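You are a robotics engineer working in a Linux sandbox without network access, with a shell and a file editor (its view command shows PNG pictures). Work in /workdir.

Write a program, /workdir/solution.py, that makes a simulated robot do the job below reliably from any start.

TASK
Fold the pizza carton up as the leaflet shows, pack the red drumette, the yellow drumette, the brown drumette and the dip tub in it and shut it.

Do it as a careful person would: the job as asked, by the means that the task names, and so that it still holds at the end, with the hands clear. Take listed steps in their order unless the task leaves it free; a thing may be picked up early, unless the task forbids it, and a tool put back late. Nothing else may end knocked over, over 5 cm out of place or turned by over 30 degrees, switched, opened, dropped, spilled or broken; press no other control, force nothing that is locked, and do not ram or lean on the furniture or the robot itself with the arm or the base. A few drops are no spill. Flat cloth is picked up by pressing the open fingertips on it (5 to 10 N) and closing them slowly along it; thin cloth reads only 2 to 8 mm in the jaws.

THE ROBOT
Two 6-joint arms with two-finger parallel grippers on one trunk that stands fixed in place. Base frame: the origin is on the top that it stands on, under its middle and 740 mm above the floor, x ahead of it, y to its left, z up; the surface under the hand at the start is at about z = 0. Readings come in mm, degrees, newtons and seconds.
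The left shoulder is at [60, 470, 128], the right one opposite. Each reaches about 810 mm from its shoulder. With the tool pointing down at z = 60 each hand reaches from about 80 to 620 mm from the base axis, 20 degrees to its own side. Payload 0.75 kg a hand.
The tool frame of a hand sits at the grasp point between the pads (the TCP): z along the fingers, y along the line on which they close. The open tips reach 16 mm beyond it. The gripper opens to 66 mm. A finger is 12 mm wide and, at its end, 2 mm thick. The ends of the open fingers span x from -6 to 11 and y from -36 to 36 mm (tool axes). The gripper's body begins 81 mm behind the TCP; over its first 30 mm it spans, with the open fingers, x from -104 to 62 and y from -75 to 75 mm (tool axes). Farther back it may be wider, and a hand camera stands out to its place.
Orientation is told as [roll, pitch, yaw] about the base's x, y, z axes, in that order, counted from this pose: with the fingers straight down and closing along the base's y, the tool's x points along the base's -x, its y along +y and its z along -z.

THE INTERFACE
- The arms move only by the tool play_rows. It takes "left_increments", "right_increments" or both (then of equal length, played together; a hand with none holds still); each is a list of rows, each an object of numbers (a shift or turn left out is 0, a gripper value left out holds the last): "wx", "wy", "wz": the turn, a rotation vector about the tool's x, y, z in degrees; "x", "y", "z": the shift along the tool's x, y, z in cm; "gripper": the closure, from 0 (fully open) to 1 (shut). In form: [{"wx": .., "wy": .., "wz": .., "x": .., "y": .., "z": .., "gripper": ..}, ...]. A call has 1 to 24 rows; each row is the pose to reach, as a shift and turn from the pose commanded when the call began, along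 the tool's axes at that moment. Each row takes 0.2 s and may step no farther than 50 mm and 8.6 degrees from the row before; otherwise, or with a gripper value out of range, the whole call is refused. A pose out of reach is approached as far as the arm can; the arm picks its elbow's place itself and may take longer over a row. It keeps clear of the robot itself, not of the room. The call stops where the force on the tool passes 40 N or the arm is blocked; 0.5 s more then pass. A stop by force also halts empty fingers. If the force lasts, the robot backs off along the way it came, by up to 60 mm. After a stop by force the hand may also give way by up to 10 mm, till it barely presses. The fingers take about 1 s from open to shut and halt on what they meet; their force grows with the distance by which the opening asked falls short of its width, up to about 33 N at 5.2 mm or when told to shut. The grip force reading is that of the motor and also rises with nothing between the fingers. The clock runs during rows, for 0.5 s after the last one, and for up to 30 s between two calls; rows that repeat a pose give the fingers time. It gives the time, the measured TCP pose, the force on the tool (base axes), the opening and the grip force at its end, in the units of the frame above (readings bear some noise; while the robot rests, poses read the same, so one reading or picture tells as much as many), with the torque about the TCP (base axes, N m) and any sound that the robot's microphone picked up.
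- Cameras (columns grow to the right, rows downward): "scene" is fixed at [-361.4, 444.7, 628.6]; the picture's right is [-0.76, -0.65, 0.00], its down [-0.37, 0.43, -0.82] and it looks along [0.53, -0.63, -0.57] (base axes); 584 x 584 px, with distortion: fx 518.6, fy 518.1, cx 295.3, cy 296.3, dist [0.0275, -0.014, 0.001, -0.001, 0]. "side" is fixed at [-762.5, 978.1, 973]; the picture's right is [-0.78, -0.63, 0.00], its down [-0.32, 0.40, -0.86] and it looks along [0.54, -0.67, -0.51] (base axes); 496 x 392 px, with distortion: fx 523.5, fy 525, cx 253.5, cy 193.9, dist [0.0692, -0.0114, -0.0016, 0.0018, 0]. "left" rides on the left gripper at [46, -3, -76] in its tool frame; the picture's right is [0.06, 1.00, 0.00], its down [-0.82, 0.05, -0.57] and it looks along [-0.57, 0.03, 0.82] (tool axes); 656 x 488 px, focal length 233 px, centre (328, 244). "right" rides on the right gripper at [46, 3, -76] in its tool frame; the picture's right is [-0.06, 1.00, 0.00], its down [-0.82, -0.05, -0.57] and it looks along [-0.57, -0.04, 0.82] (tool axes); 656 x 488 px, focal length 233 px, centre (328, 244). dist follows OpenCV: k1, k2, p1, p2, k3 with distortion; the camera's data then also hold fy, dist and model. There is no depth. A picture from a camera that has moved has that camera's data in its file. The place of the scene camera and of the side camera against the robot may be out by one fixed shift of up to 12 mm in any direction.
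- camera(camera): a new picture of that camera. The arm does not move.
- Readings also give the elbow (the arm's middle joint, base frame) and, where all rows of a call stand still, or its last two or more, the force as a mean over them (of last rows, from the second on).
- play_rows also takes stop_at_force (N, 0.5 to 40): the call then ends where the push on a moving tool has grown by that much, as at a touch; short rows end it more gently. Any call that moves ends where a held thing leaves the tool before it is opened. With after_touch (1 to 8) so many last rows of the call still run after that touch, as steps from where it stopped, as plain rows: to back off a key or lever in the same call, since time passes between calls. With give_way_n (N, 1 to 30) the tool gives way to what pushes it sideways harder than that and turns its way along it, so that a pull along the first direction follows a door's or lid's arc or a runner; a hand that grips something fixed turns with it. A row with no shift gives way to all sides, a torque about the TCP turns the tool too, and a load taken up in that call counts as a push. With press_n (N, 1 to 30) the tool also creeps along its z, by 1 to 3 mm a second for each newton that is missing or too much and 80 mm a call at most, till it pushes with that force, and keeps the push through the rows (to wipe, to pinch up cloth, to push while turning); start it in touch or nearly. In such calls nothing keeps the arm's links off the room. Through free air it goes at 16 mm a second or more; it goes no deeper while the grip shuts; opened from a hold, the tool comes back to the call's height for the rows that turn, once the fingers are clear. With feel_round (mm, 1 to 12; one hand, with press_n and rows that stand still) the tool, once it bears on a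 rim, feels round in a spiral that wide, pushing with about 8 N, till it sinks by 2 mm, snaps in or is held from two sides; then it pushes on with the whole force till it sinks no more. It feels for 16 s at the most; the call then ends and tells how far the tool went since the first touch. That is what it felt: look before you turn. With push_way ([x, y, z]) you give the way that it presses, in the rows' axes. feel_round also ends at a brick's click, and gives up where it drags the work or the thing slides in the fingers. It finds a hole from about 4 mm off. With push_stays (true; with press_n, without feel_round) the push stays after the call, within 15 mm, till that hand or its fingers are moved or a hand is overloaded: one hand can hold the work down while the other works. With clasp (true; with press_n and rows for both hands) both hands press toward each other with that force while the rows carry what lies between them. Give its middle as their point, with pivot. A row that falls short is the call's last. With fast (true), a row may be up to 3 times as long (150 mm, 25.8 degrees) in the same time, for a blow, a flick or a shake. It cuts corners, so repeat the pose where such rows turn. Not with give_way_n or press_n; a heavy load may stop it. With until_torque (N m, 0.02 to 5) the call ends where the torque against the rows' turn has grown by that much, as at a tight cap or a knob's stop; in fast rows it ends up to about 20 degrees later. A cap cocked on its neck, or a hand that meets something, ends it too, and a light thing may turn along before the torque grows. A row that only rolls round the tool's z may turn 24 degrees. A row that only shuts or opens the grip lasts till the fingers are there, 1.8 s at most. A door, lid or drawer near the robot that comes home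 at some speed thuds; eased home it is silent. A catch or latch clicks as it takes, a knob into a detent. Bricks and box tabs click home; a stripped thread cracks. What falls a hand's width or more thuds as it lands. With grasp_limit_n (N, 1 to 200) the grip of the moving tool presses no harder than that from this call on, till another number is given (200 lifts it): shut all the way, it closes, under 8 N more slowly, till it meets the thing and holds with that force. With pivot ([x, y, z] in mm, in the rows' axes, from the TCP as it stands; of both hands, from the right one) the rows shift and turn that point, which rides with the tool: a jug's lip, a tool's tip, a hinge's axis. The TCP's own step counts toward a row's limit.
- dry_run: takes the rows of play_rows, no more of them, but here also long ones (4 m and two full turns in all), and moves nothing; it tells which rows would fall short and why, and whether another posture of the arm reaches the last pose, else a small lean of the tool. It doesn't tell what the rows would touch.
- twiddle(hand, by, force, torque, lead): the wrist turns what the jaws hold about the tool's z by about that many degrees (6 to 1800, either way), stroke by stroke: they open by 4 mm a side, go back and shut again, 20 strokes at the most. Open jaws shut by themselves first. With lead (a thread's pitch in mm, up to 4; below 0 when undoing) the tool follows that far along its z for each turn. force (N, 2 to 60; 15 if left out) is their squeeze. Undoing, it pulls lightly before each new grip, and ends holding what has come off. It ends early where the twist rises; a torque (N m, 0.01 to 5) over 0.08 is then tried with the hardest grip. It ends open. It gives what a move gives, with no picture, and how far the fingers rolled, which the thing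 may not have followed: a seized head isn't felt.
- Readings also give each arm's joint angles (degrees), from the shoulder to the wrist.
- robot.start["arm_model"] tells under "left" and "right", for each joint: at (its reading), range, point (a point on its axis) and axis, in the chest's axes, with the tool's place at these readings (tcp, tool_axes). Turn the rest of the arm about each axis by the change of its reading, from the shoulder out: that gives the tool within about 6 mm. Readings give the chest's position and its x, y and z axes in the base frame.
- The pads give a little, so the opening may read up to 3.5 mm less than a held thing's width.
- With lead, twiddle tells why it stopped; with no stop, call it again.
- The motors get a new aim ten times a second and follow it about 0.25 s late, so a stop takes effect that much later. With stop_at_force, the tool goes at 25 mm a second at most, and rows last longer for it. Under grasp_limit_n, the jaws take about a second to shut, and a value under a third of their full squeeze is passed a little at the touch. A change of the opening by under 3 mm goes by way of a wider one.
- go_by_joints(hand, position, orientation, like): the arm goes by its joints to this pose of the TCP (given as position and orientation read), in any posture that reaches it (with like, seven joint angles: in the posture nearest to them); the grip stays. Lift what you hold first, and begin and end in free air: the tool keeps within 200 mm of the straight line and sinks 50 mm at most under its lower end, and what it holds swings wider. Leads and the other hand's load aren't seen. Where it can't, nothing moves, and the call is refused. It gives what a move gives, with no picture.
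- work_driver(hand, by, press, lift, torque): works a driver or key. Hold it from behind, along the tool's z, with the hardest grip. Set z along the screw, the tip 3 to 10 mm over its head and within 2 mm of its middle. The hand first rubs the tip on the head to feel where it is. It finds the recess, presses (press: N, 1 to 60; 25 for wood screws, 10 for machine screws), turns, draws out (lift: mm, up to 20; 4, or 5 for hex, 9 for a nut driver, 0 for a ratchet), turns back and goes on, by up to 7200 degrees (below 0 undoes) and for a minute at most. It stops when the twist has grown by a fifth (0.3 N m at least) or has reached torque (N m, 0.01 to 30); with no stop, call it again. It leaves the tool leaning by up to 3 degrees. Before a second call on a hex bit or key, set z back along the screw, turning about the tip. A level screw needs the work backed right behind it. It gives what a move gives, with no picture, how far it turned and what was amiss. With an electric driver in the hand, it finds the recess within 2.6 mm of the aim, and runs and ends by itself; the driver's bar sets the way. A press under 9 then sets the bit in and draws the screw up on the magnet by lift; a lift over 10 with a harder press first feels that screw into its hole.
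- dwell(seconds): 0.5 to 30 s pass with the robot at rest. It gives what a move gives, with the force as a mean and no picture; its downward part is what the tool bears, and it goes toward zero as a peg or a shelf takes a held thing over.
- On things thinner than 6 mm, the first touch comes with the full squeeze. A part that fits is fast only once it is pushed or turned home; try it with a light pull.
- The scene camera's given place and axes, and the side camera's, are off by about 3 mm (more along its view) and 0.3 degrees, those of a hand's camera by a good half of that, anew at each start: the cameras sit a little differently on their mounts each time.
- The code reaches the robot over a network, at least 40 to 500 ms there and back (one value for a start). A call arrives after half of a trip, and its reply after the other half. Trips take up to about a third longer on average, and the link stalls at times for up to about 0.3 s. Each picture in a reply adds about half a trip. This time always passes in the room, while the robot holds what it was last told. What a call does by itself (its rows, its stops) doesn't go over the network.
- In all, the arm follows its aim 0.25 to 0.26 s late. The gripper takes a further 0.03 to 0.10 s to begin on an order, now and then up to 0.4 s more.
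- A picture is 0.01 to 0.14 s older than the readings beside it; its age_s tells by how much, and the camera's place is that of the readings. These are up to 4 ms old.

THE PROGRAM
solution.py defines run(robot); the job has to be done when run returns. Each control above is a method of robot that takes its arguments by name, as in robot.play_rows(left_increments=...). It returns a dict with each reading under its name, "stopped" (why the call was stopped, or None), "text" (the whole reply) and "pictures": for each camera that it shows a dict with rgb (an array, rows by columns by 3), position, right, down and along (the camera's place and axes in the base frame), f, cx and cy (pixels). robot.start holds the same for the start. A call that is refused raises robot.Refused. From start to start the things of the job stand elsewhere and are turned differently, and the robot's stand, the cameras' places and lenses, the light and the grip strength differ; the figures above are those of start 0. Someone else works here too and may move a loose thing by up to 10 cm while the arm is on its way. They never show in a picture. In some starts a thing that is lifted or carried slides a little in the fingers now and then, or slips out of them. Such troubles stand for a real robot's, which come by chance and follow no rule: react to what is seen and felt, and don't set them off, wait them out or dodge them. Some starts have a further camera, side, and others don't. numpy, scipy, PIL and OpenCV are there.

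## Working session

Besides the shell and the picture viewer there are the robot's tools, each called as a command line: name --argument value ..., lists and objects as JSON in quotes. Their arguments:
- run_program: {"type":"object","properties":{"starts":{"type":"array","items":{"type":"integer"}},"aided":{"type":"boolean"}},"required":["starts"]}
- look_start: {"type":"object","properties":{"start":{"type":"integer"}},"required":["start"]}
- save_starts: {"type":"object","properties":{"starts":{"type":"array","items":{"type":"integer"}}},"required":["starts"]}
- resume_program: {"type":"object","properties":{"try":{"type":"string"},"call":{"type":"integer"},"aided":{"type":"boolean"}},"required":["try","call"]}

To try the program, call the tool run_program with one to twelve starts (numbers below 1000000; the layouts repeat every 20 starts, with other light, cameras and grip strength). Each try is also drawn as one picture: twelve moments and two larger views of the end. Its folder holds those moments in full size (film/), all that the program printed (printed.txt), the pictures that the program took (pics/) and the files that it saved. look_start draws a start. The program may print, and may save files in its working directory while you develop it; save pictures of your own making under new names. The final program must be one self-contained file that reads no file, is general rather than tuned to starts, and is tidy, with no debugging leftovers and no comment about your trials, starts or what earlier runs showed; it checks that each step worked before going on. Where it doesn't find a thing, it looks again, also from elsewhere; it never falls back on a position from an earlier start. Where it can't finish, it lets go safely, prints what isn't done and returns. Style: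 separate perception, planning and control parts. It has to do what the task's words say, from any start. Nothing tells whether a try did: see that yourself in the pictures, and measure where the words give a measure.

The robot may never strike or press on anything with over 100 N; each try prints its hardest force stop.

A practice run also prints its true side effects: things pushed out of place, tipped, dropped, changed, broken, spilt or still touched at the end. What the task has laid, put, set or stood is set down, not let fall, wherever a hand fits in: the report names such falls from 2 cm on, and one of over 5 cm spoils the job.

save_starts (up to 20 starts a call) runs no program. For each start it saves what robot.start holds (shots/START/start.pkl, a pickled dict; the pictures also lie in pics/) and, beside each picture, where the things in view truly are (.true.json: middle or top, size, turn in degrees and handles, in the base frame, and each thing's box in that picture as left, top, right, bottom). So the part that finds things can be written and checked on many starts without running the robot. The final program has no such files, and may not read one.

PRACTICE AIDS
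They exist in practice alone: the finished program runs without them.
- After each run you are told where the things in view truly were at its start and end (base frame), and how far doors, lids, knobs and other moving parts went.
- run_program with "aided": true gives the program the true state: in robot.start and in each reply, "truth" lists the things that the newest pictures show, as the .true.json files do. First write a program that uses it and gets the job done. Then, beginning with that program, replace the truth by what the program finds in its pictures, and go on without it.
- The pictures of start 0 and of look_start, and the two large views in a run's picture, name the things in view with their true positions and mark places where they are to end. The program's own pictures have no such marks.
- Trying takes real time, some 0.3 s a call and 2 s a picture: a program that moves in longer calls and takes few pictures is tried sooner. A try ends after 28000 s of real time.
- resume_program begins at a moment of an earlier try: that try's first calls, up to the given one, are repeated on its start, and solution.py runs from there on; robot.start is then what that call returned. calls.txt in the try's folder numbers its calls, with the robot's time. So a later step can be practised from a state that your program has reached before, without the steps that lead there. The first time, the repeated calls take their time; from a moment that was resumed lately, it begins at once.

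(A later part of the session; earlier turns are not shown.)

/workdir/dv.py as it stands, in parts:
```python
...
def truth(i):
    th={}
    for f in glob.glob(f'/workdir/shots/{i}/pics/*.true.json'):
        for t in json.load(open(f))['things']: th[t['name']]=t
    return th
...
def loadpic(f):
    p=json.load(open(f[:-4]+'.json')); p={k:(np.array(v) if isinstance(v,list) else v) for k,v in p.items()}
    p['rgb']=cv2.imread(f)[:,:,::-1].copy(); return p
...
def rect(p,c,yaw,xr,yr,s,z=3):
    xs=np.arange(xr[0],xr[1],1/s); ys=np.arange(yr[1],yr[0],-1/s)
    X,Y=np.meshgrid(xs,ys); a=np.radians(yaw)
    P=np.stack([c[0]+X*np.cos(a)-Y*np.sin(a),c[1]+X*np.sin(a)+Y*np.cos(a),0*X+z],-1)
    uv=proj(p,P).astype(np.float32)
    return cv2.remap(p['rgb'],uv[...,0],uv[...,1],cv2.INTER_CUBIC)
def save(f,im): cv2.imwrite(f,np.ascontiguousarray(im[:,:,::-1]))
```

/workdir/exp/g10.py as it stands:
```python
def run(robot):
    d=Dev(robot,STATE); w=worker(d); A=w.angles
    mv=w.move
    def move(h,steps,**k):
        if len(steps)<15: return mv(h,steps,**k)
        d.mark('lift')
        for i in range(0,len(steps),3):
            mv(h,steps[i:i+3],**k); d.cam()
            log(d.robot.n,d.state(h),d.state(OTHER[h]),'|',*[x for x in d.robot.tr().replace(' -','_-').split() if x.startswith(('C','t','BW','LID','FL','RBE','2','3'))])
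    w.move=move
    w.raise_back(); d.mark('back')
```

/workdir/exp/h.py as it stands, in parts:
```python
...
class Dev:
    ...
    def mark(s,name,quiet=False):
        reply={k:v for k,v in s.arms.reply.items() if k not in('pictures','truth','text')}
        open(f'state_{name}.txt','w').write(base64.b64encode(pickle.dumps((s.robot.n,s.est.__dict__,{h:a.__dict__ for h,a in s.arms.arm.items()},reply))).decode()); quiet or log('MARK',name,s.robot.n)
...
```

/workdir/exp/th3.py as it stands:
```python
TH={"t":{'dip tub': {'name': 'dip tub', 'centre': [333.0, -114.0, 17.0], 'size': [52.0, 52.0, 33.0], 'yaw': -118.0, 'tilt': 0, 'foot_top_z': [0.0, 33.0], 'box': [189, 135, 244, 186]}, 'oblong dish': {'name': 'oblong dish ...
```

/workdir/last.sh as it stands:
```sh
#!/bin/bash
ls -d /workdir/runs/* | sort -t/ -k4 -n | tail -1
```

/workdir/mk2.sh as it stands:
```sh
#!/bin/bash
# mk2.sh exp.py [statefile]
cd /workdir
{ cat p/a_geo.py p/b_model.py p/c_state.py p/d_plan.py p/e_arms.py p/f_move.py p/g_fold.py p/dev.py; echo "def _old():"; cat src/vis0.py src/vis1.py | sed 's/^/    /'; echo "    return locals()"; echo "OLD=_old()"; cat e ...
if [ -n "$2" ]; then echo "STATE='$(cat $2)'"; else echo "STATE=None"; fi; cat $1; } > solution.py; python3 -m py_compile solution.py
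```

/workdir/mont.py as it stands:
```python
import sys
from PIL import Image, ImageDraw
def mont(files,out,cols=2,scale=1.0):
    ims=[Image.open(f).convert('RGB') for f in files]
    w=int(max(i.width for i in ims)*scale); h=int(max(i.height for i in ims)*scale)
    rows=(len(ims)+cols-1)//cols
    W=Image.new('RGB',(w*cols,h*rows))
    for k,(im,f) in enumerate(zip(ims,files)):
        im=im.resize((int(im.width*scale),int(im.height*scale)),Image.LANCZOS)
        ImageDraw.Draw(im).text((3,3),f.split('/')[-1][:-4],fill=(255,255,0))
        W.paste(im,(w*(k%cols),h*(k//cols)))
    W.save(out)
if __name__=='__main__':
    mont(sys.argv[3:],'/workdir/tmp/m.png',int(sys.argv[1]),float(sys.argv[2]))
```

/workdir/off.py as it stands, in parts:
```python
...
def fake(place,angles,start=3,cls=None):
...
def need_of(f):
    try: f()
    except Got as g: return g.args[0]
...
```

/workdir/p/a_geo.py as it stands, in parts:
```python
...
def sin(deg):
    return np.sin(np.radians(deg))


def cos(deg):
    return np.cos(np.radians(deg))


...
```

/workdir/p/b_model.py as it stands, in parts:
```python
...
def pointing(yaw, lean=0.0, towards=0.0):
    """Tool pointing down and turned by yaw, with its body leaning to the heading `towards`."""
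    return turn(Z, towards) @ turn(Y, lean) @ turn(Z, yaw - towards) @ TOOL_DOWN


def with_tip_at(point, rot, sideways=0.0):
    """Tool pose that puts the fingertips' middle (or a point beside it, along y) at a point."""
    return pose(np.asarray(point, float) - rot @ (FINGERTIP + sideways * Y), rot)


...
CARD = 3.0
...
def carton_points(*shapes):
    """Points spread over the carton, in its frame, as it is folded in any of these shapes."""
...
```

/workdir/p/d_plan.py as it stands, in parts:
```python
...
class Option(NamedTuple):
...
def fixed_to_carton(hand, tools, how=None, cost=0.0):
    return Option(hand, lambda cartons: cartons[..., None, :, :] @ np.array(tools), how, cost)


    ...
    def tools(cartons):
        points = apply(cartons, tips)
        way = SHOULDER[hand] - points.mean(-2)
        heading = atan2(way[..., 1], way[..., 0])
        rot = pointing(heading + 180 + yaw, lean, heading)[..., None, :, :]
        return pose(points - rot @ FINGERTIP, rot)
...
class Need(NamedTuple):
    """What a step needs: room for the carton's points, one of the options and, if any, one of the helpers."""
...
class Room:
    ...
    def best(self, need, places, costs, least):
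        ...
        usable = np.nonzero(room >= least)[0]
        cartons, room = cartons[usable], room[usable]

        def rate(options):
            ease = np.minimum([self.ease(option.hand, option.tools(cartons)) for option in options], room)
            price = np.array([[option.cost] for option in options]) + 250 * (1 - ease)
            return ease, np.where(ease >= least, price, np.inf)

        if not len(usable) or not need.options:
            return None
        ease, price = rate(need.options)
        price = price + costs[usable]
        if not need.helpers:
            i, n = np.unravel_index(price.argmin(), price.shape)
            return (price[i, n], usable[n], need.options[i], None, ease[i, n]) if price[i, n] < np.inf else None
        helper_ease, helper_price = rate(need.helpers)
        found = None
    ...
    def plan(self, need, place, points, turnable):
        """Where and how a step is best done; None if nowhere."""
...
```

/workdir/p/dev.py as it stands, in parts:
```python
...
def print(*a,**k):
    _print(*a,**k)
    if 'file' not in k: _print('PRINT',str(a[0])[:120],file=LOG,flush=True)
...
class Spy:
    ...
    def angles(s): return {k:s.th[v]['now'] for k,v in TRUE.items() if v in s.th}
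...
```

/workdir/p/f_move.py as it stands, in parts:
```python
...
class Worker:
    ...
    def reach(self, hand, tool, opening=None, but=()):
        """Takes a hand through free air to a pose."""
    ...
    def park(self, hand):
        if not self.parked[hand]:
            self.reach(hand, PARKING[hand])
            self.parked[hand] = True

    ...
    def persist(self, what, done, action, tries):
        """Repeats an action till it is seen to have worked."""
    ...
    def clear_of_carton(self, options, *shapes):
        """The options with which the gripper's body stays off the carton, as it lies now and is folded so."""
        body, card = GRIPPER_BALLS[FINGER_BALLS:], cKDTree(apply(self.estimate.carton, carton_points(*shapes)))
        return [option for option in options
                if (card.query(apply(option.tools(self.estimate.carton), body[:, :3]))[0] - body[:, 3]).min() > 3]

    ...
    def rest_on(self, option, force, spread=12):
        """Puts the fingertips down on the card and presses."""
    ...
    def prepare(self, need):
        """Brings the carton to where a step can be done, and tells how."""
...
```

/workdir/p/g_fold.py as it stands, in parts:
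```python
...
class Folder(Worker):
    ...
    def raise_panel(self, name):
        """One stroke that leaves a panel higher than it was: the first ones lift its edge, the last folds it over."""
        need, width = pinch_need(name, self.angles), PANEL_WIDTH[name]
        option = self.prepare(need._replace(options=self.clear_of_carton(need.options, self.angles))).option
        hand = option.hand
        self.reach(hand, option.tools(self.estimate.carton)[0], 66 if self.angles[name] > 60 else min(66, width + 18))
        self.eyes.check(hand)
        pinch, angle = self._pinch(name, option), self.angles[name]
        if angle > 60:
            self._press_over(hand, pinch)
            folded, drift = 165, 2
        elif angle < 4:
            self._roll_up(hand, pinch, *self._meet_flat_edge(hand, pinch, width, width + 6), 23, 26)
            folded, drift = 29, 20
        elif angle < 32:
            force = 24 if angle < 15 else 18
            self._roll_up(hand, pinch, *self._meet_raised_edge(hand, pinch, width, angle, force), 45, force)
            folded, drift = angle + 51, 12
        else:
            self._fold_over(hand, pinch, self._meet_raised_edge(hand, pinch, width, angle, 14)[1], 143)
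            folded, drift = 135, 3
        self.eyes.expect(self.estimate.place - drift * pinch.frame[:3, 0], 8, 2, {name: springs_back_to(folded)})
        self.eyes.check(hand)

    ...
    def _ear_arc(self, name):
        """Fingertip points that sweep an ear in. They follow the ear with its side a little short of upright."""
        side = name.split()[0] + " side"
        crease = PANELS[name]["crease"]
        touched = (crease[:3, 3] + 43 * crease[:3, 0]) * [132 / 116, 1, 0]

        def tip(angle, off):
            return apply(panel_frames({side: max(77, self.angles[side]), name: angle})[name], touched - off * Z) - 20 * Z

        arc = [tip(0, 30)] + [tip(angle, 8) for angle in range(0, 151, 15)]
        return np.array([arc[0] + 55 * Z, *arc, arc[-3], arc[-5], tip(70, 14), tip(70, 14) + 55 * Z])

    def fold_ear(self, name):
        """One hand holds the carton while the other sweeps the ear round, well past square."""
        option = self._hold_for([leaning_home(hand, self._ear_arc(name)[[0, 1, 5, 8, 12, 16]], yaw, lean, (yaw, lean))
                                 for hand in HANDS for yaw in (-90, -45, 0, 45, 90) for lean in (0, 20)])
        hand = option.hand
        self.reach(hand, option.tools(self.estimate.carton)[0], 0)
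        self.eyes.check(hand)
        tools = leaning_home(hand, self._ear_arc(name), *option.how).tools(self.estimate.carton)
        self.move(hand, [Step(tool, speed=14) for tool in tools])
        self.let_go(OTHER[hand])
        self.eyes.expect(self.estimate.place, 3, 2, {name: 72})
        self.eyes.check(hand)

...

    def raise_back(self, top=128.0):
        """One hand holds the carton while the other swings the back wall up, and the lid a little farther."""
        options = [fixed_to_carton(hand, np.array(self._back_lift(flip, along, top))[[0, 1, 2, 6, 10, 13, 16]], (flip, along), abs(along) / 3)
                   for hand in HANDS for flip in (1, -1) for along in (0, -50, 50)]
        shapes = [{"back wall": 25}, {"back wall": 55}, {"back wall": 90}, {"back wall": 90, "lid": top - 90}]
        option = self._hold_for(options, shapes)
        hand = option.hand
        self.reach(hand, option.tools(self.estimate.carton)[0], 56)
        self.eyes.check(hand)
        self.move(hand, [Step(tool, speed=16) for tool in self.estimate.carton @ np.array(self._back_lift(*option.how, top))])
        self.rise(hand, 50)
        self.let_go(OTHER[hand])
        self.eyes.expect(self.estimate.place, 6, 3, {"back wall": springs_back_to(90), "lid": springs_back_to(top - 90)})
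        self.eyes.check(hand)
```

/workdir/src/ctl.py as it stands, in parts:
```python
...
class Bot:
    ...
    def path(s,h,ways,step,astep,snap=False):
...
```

resume_program --try "071_start3" --call 500 --aided true

```text
start 3: the program crashed; ended at 1062 s after 4 calls; force stops 0; side effects: none; picture: runs/072_start3/film.png
truly, at the start (base frame, mm): pizza carton middle [135.0, -239.0, 2.0], turned 179.0 degrees; red drumette middle [171.0, 93.0, 18.0], turned 101.0 degrees; pizza carton inside top [135.0, -241.0, 3.0], turned 179.0 degrees; yellow drumette middle [231.0, 108.0, 19.0], turned -77.0 degrees; brown drumette middle [290.0, 124.0, 18.0], turned 109.0 degrees; dip tub middle [333.0, -114.0, 17.0], turned -118.0 degrees; oblong dish middle [231.0, 108.0, 6.0], turned 105.0 degrees; pizza carton left front ear middle [252.0, -128.0, 2.0], turned to -0.0 degrees (shut 90.0, open 0.0); pizza carton inner wall middle [137.0, -74.0, 2.0], turned to 0.0 degrees (shut 90.0, open 0.0); pizza carton wall top middle [136.0, -101.0, 2.0], turned to -0.0 degrees (shut 90.0, open 0.0); pizza carton front wall middle [136.0, -129.0, 2.0], turned to -0.0 degrees (shut 90.0, open 0.0); pizza carton left side middle [251.0, -240.0, 2.0], turned to 0.0 degrees (shut 90.0, open 0.0); leaflet middle [551.0, -169.0, 133.0], turned -110.0 degrees; pizza carton left back ear middle [249.0, -351.0, 2.0], turned to 0.0 degrees (shut 90.0, open 0.0); pizza carton right front ear middle [21.0, -126.0, 2.0], turned to -0.0 degrees (shut 90.0, open 0.0); pizza carton back wall middle [134.0, -350.0, 2.0], turned to -0.0 degrees (shut 90.0, open 0.0)
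truly, at the end (base frame, mm): pizza carton middle [310.0, -139.0, 2.0], turned 104.0 degrees; red drumette middle [171.0, 93.0, 18.0], turned 101.0 degrees; pizza carton inside top [308.0, -139.0, 3.0], turned 104.0 degrees; yellow drumette middle [231.0, 108.0, 19.0], turned -77.0 degrees; brown drumette middle [290.0, 124.0, 18.0], turned 109.0 degrees; dip tub middle [431.0, -156.0, 17.0], turned -71.0 degrees; oblong dish middle [231.0, 108.0, 6.0], turned 105.0 degrees
truly, parts that move: pizza carton left front ear turns from 90 (shut) to 0 (open) degrees: -0 at the start, -0 to 89.6 on the way, 89.6 at the end; pizza carton inner wall turns from 90 (shut) to 0 (open) degrees: 0 at the start, 0 to 91.2 on the way, 90.8 at the end; pizza carton wall top turns from 90 (shut) to 0 (open) degrees: -0 at the start, -0 to 89.5 on the way, 88.3 at the end; pizza carton front wall turns from 90 (shut) to 0 (open) degrees: -0 at the start, -0 to 89.5 on the way, 89.4 at the end; pizza carton left side turns from 90 (shut) to 0 (open) degrees: 0 at the start, 0 to 89.1 on the way, 89.1 at the end; pizza carton left back ear turns from 90 (shut) to 0 (open) degrees: 0 at the start, 0 to 72.9 on the way, 72.5 at the end; pizza carton right front ear turns from 90 (shut) to 0 (open) degrees: -0 at the start, -0 to -0 on the way, -0 at the end; pizza carton back wall turns from 90 (shut) to 0 (open) degrees: -0 at the start, -0.3 to -0 on the way, -0.1 at the end
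Traceback (most recent call last):
  File "solution.py", line 1553, in run
    w.raise_back(); d.mark('back')
    ~~~~~~~~~~~~^^
  File "solution.py", line 1244, in raise_back
    option = self._hold_for(options, shapes)
  File "solution.py", line 1107, in _hold_for
    self.take_hold(plan.helper)
    ~~~~~~~~~~~~~~^^^^^^^^^^^^^
  File "solution.py", line 906, in take_hold
    hand = hold.hand
           ^^^^^^^^^
AttributeError: 'NoneType' object has no attribute 'hand'
```

```bash
cd /workdir && cat $(./last.sh)/log.txt
```

```text
501 C[310_-139 2] y104 LS89 RS89 LFE90 LBE72 RBE75 FW89 WT88 IW91
plan stay right (-1, 0)  1.00
```

```bash
cd /workdir && python3 - <<'E'
s=open('p/d_plan.py').read()
s=s.replace("if not len(usable) or not need.options:","if not len(usable) or not need.options or need.helpers == []:")
open('p/d_plan.py','w').write(s)
s=open('p/g_fold.py').read()
s=s.replace("top=128.0","top=104.0")
open('p/g_fold.py','w').write(s)
E
cat > tmp/t1.py <<'E'
import sys; sys.path.insert(0,'/workdir')
from off import *
import time
A={'left side':89,'right side':89,'left front ear':90,'right front ear':90,'left back ear':73,'right back ear':75,'front wall':89,'wall top':90,'inner wall':90,'left wing':95,'right wing':97,'flap':39}
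w=fake([310,-139,104],A); need=need_of(w.raise_back)
print(len(need.helpers),sorted({(h.how,round(h.cost)) for h in need.helpers}))
t=time.time(); p=w.room.plan(need,w.estimate.place,carton_points(w.angles),True); print(time.time()-t, p and (p.way[-1],p.option.hand,p.option.how,p.helper.how,p.helper.cost,p.ease))
E
python3 tmp/t1.py; python3 mont.py 3 0.75 runs/071_start3/pics/56[37]_scene.png runs/071_start3/pics/572_scene.png
```

```text
60 [('front wall', 0), ('front wall', 15), ('front wall', 20), ('front wall', 35), ('front wall', 40), ('front wall', 55), ('left side', 35), ('left side', 40), ('right side', 35), ('right side', 40)]
0.11807632446289062 (array([ 310., -139.,  104.]), 'right', (-1, 0), 'front wall', 40.0, np.float64(1.0))
```

View /workdir/tmp/m.png

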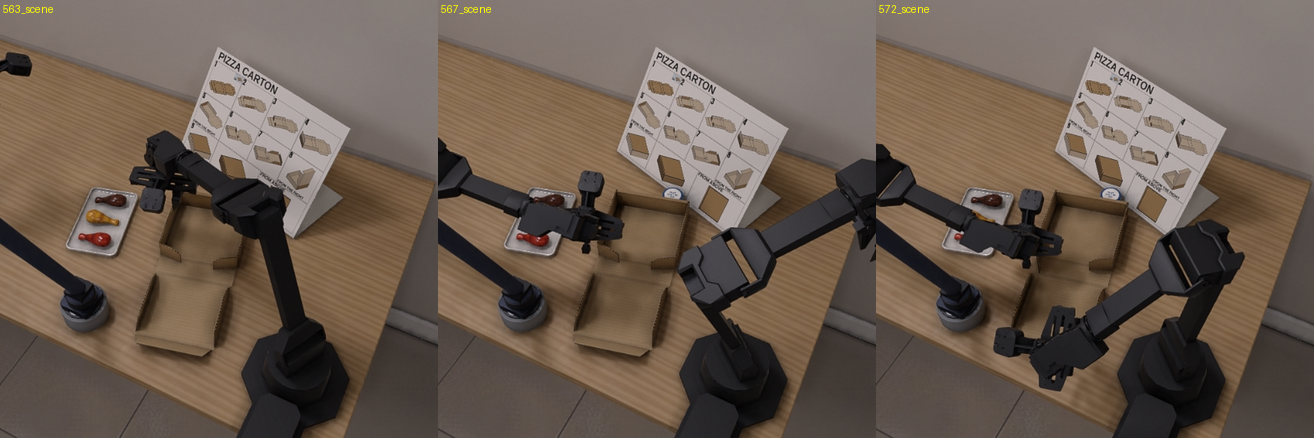

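```bash
cd /workdir && python3 - <<'E'
s=open('p/g_fold.py').read()
old=s[s.index("        shapes = [{\"back wall\": 25}"):s.index("        hand = option.hand\n        self.reach(hand, option.tools(self.estimate.carton)[0], 56)")]
s=s.replace(old,'''        shapes = [{**self.angles, "back wall": wall, "lid": lid} for wall, lid in ((0, 0), (25, 0), (55, 0), (90, top - 90))]
        pins = [fixed_to_carton(hand, [with_tip_at((x, 10, z), pointing(yaw, lean, towards)) for z in (CARD + 75, CARD)], "rest", lean)
                for hand in HANDS for x in (0, -40, 40) for yaw in (0, 90, 180, 270)
                for lean, towards in ((20, -90), (25, -45), (25, -135), (30, -10), (30, -170))]
        _, option, pin, _ = self.prepare(Need(carton_points(*shapes), options, self.clear_of_carton(pins, shapes[-1])))
        self.park(option.hand)
        self.rest_on(pin, 11)
''')
open('p/g_fold.py','w').write(s)
E
sed -i 's/^print(len(need.helpers).*/print(len(need.helpers))/' tmp/t1.py; python3 tmp/t1.py; ./mk2.sh exp/g10.py runs/071_start3/state_500.txt
```

```text
26
18.916096448898315 (array([ 325., -109.,  164.]), 'right', (1, 50), 'rest', 20, np.float64(0.6905859086324417))
```

resume_program --try "071_start3" --call 500 --aided true

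```text
start 3: the program ran to its end; ended at 1156 s after 44 calls; force stops 0; side effects: none; picture: runs/073_start3/film.png
truly, at the start (base frame, mm): pizza carton middle [135.0, -239.0, 2.0], turned 179.0 degrees; red drumette middle [171.0, 93.0, 18.0], turned 101.0 degrees; pizza carton inside top [135.0, -241.0, 3.0], turned 179.0 degrees; yellow drumette middle [231.0, 108.0, 19.0], turned -77.0 degrees; brown drumette middle [290.0, 124.0, 18.0], turned 109.0 degrees; dip tub middle [333.0, -114.0, 17.0], turned -118.0 degrees; oblong dish middle [231.0, 108.0, 6.0], turned 105.0 degrees; pizza carton left front ear middle [252.0, -128.0, 2.0], turned to -0.0 degrees (shut 90.0, open 0.0); pizza carton inner wall middle [137.0, -74.0, 2.0], turned to 0.0 degrees (shut 90.0, open 0.0); pizza carton wall top middle [136.0, -101.0, 2.0], turned to -0.0 degrees (shut 90.0, open 0.0); pizza carton front wall middle [136.0, -129.0, 2.0], turned to -0.0 degrees (shut 90.0, open 0.0); pizza carton left side middle [251.0, -240.0, 2.0], turned to 0.0 degrees (shut 90.0, open 0.0); leaflet middle [551.0, -169.0, 133.0], turned -110.0 degrees; pizza carton left back ear middle [249.0, -351.0, 2.0], turned to 0.0 degrees (shut 90.0, open 0.0); pizza carton right front ear middle [21.0, -126.0, 2.0], turned to -0.0 degrees (shut 90.0, open 0.0); pizza carton back wall middle [134.0, -350.0, 2.0], turned to -0.0 degrees (shut 90.0, open 0.0)
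truly, at the end (base frame, mm): pizza carton middle [337.0, -106.0, 2.0], turned 163.0 degrees; red drumette middle [171.0, 93.0, 18.0], turned 101.0 degrees; pizza carton inside top [337.0, -108.0, 3.0], turned 163.0 degrees; yellow drumette middle [231.0, 108.0, 19.0], turned -77.0 degrees; brown drumette middle [290.0, 124.0, 18.0], turned 109.0 degrees; dip tub middle [475.0, -36.0, 17.0], turned -149.0 degrees; pizza carton right side middle [250.0, -79.0, 26.0], turned to 89.2 degrees (shut 90.0, open 0.0); pizza carton wall top middle [362.0, -27.0, 50.0], turned to 88.2 degrees (shut 90.0, open 0.0); pizza carton inner wall middle [361.0, -30.0, 26.0], turned to 90.9 degrees (shut 90.0, open 0.0); pizza carton front wall middle [363.0, -23.0, 26.0], turned to 89.4 degrees (shut 90.0, open 0.0); pizza carton right back ear middle [248.0, -173.0, 26.0], turned to 75.2 degrees (shut 90.0, open 0.0); pizza carton left front ear middle [422.0, -45.0, 26.0], turned to 89.6 degrees (shut 90.0, open 0.0); pizza carton left side middle [425.0, -134.0, 26.0], turned to 89.0 degrees (shut 90.0, open 0.0); pizza carton back wall middle [305.0, -212.0, 2.0], turned to -0.0 degrees (shut 90.0, open 0.0); pizza carton left back ear middle [373.0, -213.0, 26.0], turned to 72.9 degrees (shut 90.0, open 0.0); oblong dish middle [231.0, 108.0, 6.0], turned 105.0 degrees
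truly, parts that move: pizza carton left front ear turns from 90 (shut) to 0 (open) degrees: -0 at the start, -0 to 89.6 on the way, 89.6 at the end; pizza carton inner wall turns from 90 (shut) to 0 (open) degrees: 0 at the start, 0 to 90.9 on the way, 90.9 at the end; pizza carton wall top turns from 90 (shut) to 0 (open) degrees: -0 at the start, -0 to 88.3 on the way, 88.2 at the end; pizza carton front wall turns from 90 (shut) to 0 (open) degrees: -0 at the start, -0 to 89.4 on the way, 89.4 at the end; pizza carton left side turns from 90 (shut) to 0 (open) degrees: 0 at the start, 0 to 89.1 on the way, 89 at the end; pizza carton left back ear turns from 90 (shut) to 0 (open) degrees: 0 at the start, 0 to 72.9 on the way, 72.9 at the end; pizza carton right front ear turns from 90 (shut) to 0 (open) degrees: -0 at the start, -0 to -0 on the way, -0 at the end; pizza carton back wall turns from 90 (shut) to 0 (open) degrees: -0 at the start, -0.2 to 11.8 on the way, -0 at the end
```

```bash
cd /workdir && cat $(./last.sh)/log.txt
```

```text
501 C[310_-139 2] y104 LS89 RS89 LBE72 RBE75 FW89 WT88 IW91 RW97
plan [340 -124 164] right (1, 50) [40 10 3] 0.69
509 C[322_-93 y133
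plan [337 -122 163] right (1, 50) [40 10 3] 0.69
517 C[338_-108 y163
plan stay right (1, 50) [40 10 3] 0.69
525 C[337_-107 FL39 LW95
MARK lift 525
527 R[-50 294 28] e[0 2 2] F[-2 1 0] o55.9 g0 L[41 10 3] e[3 -1 0] F[-6 7 10] o12.1 g0 | C[337_-106 2] RBE75 FL39
529 R[-49 269 106] e[1 2 -1] F[-0 1 -5] o55.9 g1 L[41 10 3] e[3 -1 0] F[-5 5 9] o12.1 g0 | C[337_-106 2] RBE75 BW11 LID13 FL40
531 R[-49 220 170] e[1 2 0] F[2 3 -2] o56.0 g0 L[42 10 3] e[3 -1 0] F[-5 5 9] o12.1 g0 | C[336_-106 2] RBE75 BW12 LID36 FL41
533 R[-50 144 214] e[0 0 1] F[2 3 -2] o55.8 g0 L[42 10 3] e[3 -1 0] F[-5 4 9] o12.1 g0 | C[336_-106 2] RBE75
535 R[-49 61 226] e[1 2 2] F[4 6 -2] o55.8 g0 L[42 10 3] e[3 -1 0] F[-4 5 8] o12.1 g0 | C[336_-106 2] RBE75 LID9
537 R[-49 36 221] e[1 -0 -0] F[-3 -7 3] o55.8 g0 L[42 10 3] e[3 -1 0] F[-2 0 10] o12.1 g0 | C[336_-106 2] RBE75 LID9
539 R[-50 140 214] e[0 -1 0] F[-3 -5 2] o55.8 g0 L[42 9 3] e[3 -1 0] F[-2 1 9] o12.1 g0 | C[336_-106 2] RBE75
541 R[-50 239 173] e[0 -1 1] F[-4 -2 1] o55.8 g0 L[42 9 3] e[3 -2 0] F[-3 2 9] o12.1 g0 | C[336_-105 2] RBE75 FL38
544 C[337_-106 LBE73
MARK back 544
```

```bash
cd /workdir && python3 - <<'E'
s=open('p/g_fold.py').read()
s=s.replace('''        arc = [tip(0, 30)] + [tip(angle, 8) for angle in range(0, 151, 15)]
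        return np.array([arc[0] + 55 * Z, *arc, arc[-3], arc[-5], tip(70, 14), tip(70, 14) + 55 * Z])''','''        first, top = max(0.0, self.angles[name] - 5), 178 if "back" in name else 150
        arc = [tip(first, 30 - first / 10)] + [tip(angle, 8) for angle in np.linspace(first, top, 11)]
        back = [tip(top - 30, 8), tip(top - 60, 8), tip(top - 85, 14)]
        return np.array([arc[0] + 55 * Z, *arc, *back, back[-1] + 55 * Z])''').replace("[[0, 1, 5, 8, 12, 16]]","[[0, 1, 5, 8, 12, 16]]").replace("{name: 72})","{name: 92 if \"back\" in name else 72})")
open('p/g_fold.py','w').write(s)
E
python3 - <<'E'
s=open('/workdir/exp/g10.py').read()
s=s.replace("    mv=w.move\n","""    for n in ('left back ear','right back ear'): w.persist(n,lambda:A[n]>84,lambda:w.fold_ear(n),2)
    d.mark('bears')
    mv=w.move
""")
open('/workdir/exp/g10.py','w').write(s)
E
./mk2.sh exp/g10.py runs/071_start3/state_500.txt
```

```text
(no output)
```

resume_program --try "071_start3" --call 500 --aided true

```text
start 3: the program ran to its end; ended at 1213 s after 66 calls; force stops 0; side effects: none; picture: runs/074_start3/film.png
truly, at the start (base frame, mm): pizza carton middle [135.0, -239.0, 2.0], turned 179.0 degrees; red drumette middle [171.0, 93.0, 18.0], turned 101.0 degrees; pizza carton inside top [135.0, -241.0, 3.0], turned 179.0 degrees; yellow drumette middle [231.0, 108.0, 19.0], turned -77.0 degrees; brown drumette middle [290.0, 124.0, 18.0], turned 109.0 degrees; dip tub middle [333.0, -114.0, 17.0], turned -118.0 degrees; oblong dish middle [231.0, 108.0, 6.0], turned 105.0 degrees; pizza carton left front ear middle [252.0, -128.0, 2.0], turned to -0.0 degrees (shut 90.0, open 0.0); pizza carton inner wall middle [137.0, -74.0, 2.0],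 turned to 0.0 degrees (shut 90.0, open 0.0); pizza carton wall top middle [136.0, -101.0, 2.0], turned to -0.0 degrees (shut 90.0, open 0.0); pizza carton front wall middle [136.0, -129.0, 2.0], turned to -0.0 degrees (shut 90.0, open 0.0); pizza carton left side middle [251.0, -240.0, 2.0], turned to 0.0 degrees (shut 90.0, open 0.0); leaflet middle [551.0, -169.0, 133.0], turned -110.0 degrees; pizza carton left back ear middle [249.0, -351.0, 2.0], turned to 0.0 degrees (shut 90.0, open 0.0); pizza carton right front ear middle [21.0, -126.0, 2.0], turned to -0.0 degrees (shut 90.0, open 0.0); pizza carton back wall middle [134.0, -350.0, 2.0], turned to -0.0 degrees (shut 90.0, open 0.0)
truly, at the end (base frame, mm): pizza carton middle [337.0, -106.0, 2.0], turned 161.0 degrees; red drumette middle [171.0, 93.0, 18.0], turned 101.0 degrees; pizza carton inside top [337.0, -108.0, 3.0], turned 161.0 degrees; yellow drumette middle [231.0, 108.0, 19.0], turned -77.0 degrees; brown drumette middle [290.0, 124.0, 18.0], turned 109.0 degrees; dip tub middle [474.0, -37.0, 17.0], turned -158.0 degrees; pizza carton right side middle [250.0, -77.0, 26.0], turned to 89.1 degrees (shut 90.0, open 0.0); pizza carton wall top middle [364.0, -27.0, 50.0], turned to 88.3 degrees (shut 90.0, open 0.0); pizza carton inner wall middle [363.0, -31.0, 26.0], turned to 90.9 degrees (shut 90.0, open 0.0); pizza carton front wall middle [365.0, -24.0, 26.0], turned to 89.4 degrees (shut 90.0, open 0.0); pizza carton right back ear middle [249.0, -165.0, 26.0], turned to 89.0 degrees (shut 90.0, open 0.0); pizza carton lid flap middle [249.0, -366.0, 129.0], turned to 38.9 degrees (shut 90.0, open 0.0); pizza carton left front ear middle [423.0, -48.0, 26.0], turned to 89.6 degrees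 (shut 90.0, open 0.0); pizza carton back wall middle [303.0, -208.0, 14.0], turned to 31.4 degrees (shut 90.0, open 0.0); pizza carton left side middle [424.0, -136.0, 26.0], turned to 89.1 degrees (shut 90.0, open 0.0); pizza carton left back ear middle [371.0, -207.0, 26.0], turned to 86.8 degrees (shut 90.0, open 0.0)
truly, parts that move: pizza carton left front ear turns from 90 (shut) to 0 (open) degrees: -0 at the start, -0 to 89.6 on the way, 89.6 at the end; pizza carton inner wall turns from 90 (shut) to 0 (open) degrees: 0 at the start, 0 to 90.9 on the way, 90.9 at the end; pizza carton wall top turns from 90 (shut) to 0 (open) degrees: -0 at the start, -0 to 88.3 on the way, 88.3 at the end; pizza carton front wall turns from 90 (shut) to 0 (open) degrees: -0 at the start, -0 to 89.4 on the way, 89.4 at the end; pizza carton left side turns from 90 (shut) to 0 (open) degrees: 0 at the start, 0 to 89.1 on the way, 89.1 at the end; pizza carton left back ear turns from 90 (shut) to 0 (open) degrees: 0 at the start, 0 to 87 on the way, 86.8 at the end; pizza carton right front ear turns from 90 (shut) to 0 (open) degrees: -0 at the start, -0 to -0 on the way, -0 at the end; pizza carton back wall turns from 90 (shut) to 0 (open) degrees: -0 at the start, -0.2 to 85.7 on the way, 31.4 at the end
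```

```bash
cd /workdir && cat $(./last.sh)/log.txt | cut -c1-170
```

```text
501 C[310_-139 2] y104 LS89 RS89 LBE72 RBE75 FW89 WT88 IW91 RW97
plan stay right (90, 0) [92 -45 26] 1.00
510 C[309_-138 LW95
514 y105 LBE87
plan stay left (-45, 20) [-92 0 26] 1.00
525 C[312_-135 y102 RBE89
MARK bears 525
plan [297 -90 172] right (1, 50) [40 10 3] 0.69
533 C[309_-90 y132
plan [340 -120 162] right (1, 50) [40 10 3] 0.69
540 C[337_-107 y161
plan stay right (1, 50) [40 10 3] 0.69
547 C[336_-107 FL39
MARK lift 547
549 R[-50 294 29] e[-0 1 2] F[0 1 2] o56.4 g1 L[39 8 3] e[-0 -2 -0] F[-6 6 8] o11.8 g0 | C[336_-106 2] RBE89 FL41
551 R[-50 269 105] e[0 1 -1] F[-1 0 -4] o56.5 g0 L[39 8 3] e[-0 -2 -0] F[-5 5 8] o11.8 g0 | C[336_-106 2] RBE89 BW12 LID11 FL41
553 R[-50 219 171] e[-0 2 1] F[2 3 -2] o56.5 g0 L[39 8 3] e[0 -2 -0] F[-5 3 8] o11.8 g0 | C[336_-106 2] RBE89 BW32 LID14 FL41
555 R[-50 147 214] e[0 3 2] F[2 4 -2] o56.4 g0 L[39 8 3] e[0 -2 -0] F[-4 3 7] o11.8 g0 | C[336_-106 2] RBE89 BW53 LID13 FL42
557 R[-50 62 227] e[-0 4 3] F[2 7 -3] o56.4 g0 L[39 8 3] e[0 -2 -0] F[-3 4 6] o11.8 g0 | C[336_-106 2] RBE89 BW75 LID13 FL43
559 R[-50 36 222] e[-0 -0 1] F[-3 -7 4] o56.4 g0 L[40 8 3] e[0 -2 -0] F[-2 1 6] o11.8 g0 | C[336_-106 2] RBE89 BW86 LID9 FL43
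561 R[-50 141 214] e[-0 -0 0] F[-4 -3 2] o56.2 g0 L[40 8 3] e[1 -2 -0] F[-2 1 7] o11.8 g0 | C[336_-106 2] RBE89 BW62 LID5 FL41
563 R[-50 239 173] e[0 -1 1] F[-3 -3 2] o56.2 g0 L[40 8 3] e[1 -3 -0] F[-2 2 7] o11.8 g0 | C[336_-105 2] RBE89 BW36 FL39
566 C[337_-106 BW31
MARK back 566
```

```bash
cd /workdir
python3 - <<'E'
from dv import *
import glob
ims=[]
for i in (0,3,7,13):
    t=truth(i)
    f=f'shots/{i}/pics/000_left.png'; p=loadpic(f)
    d=t['oblong dish']; im=rect(p,d['centre'],d['yaw'],(-80,80),(-115,115),2,z=18); ims.append(im)
    print(i,[(n[:3],round((t[n]['yaw']-d['yaw'])%360),t[n]['size'],np.round(np.array([[np.cos(np.radians(d['yaw'])),np.sin(np.radians(d['yaw']))],[-np.sin(np.radians(d['yaw'])),np.cos(np.radians(d['yaw']))]])@(np.array(t[n]['centre'][:2])-d['centre'][:2]))) for n in t if 'drum' in n])
row=np.hstack(ims); ims=[]
for i in (0,3,7,13):
    t=truth(i); p=loadpic(f'shots/{i}/pics/000_right.png'); d=t['dip tub']; ims.append(rect(p,d['centre'],0,(-80,80),(-60,60),2,z=33))
save('tmp/a.png',np.vstack([row,np.hstack(ims)]))
E
```

```text
0 [('red', 356, [82.0, 37.0, 28.0], array([-0., 62.])), ('yel', 178, [82.0, 37.0, 29.0], array([-1., -1.])), ('bro', 4, [82.0, 36.0, 28.0], array([ -0., -61.]))]
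3 [('red', 356, [82.0, 37.0, 28.0], array([ 1., 62.])), ('yel', 178, [82.0, 37.0, 29.0], array([0., 0.])), ('bro', 4, [82.0, 36.0, 28.0], array([  0., -61.]))]
7 [('red', 356, [82.0, 37.0, 28.0], array([ 1., 61.])), ('yel', 178, [82.0, 37.0, 29.0], array([-1., -1.])), ('bro', 4, [82.0, 36.0, 28.0], array([ -0., -62.]))]
13 [('red', 356, [82.0, 37.0, 28.0], array([ 0., 61.])), ('yel', 178, [82.0, 37.0, 29.0], array([-0., -1.])), ('bro', 4, [82.0, 36.0, 28.0], array([  1., -62.]))]
```

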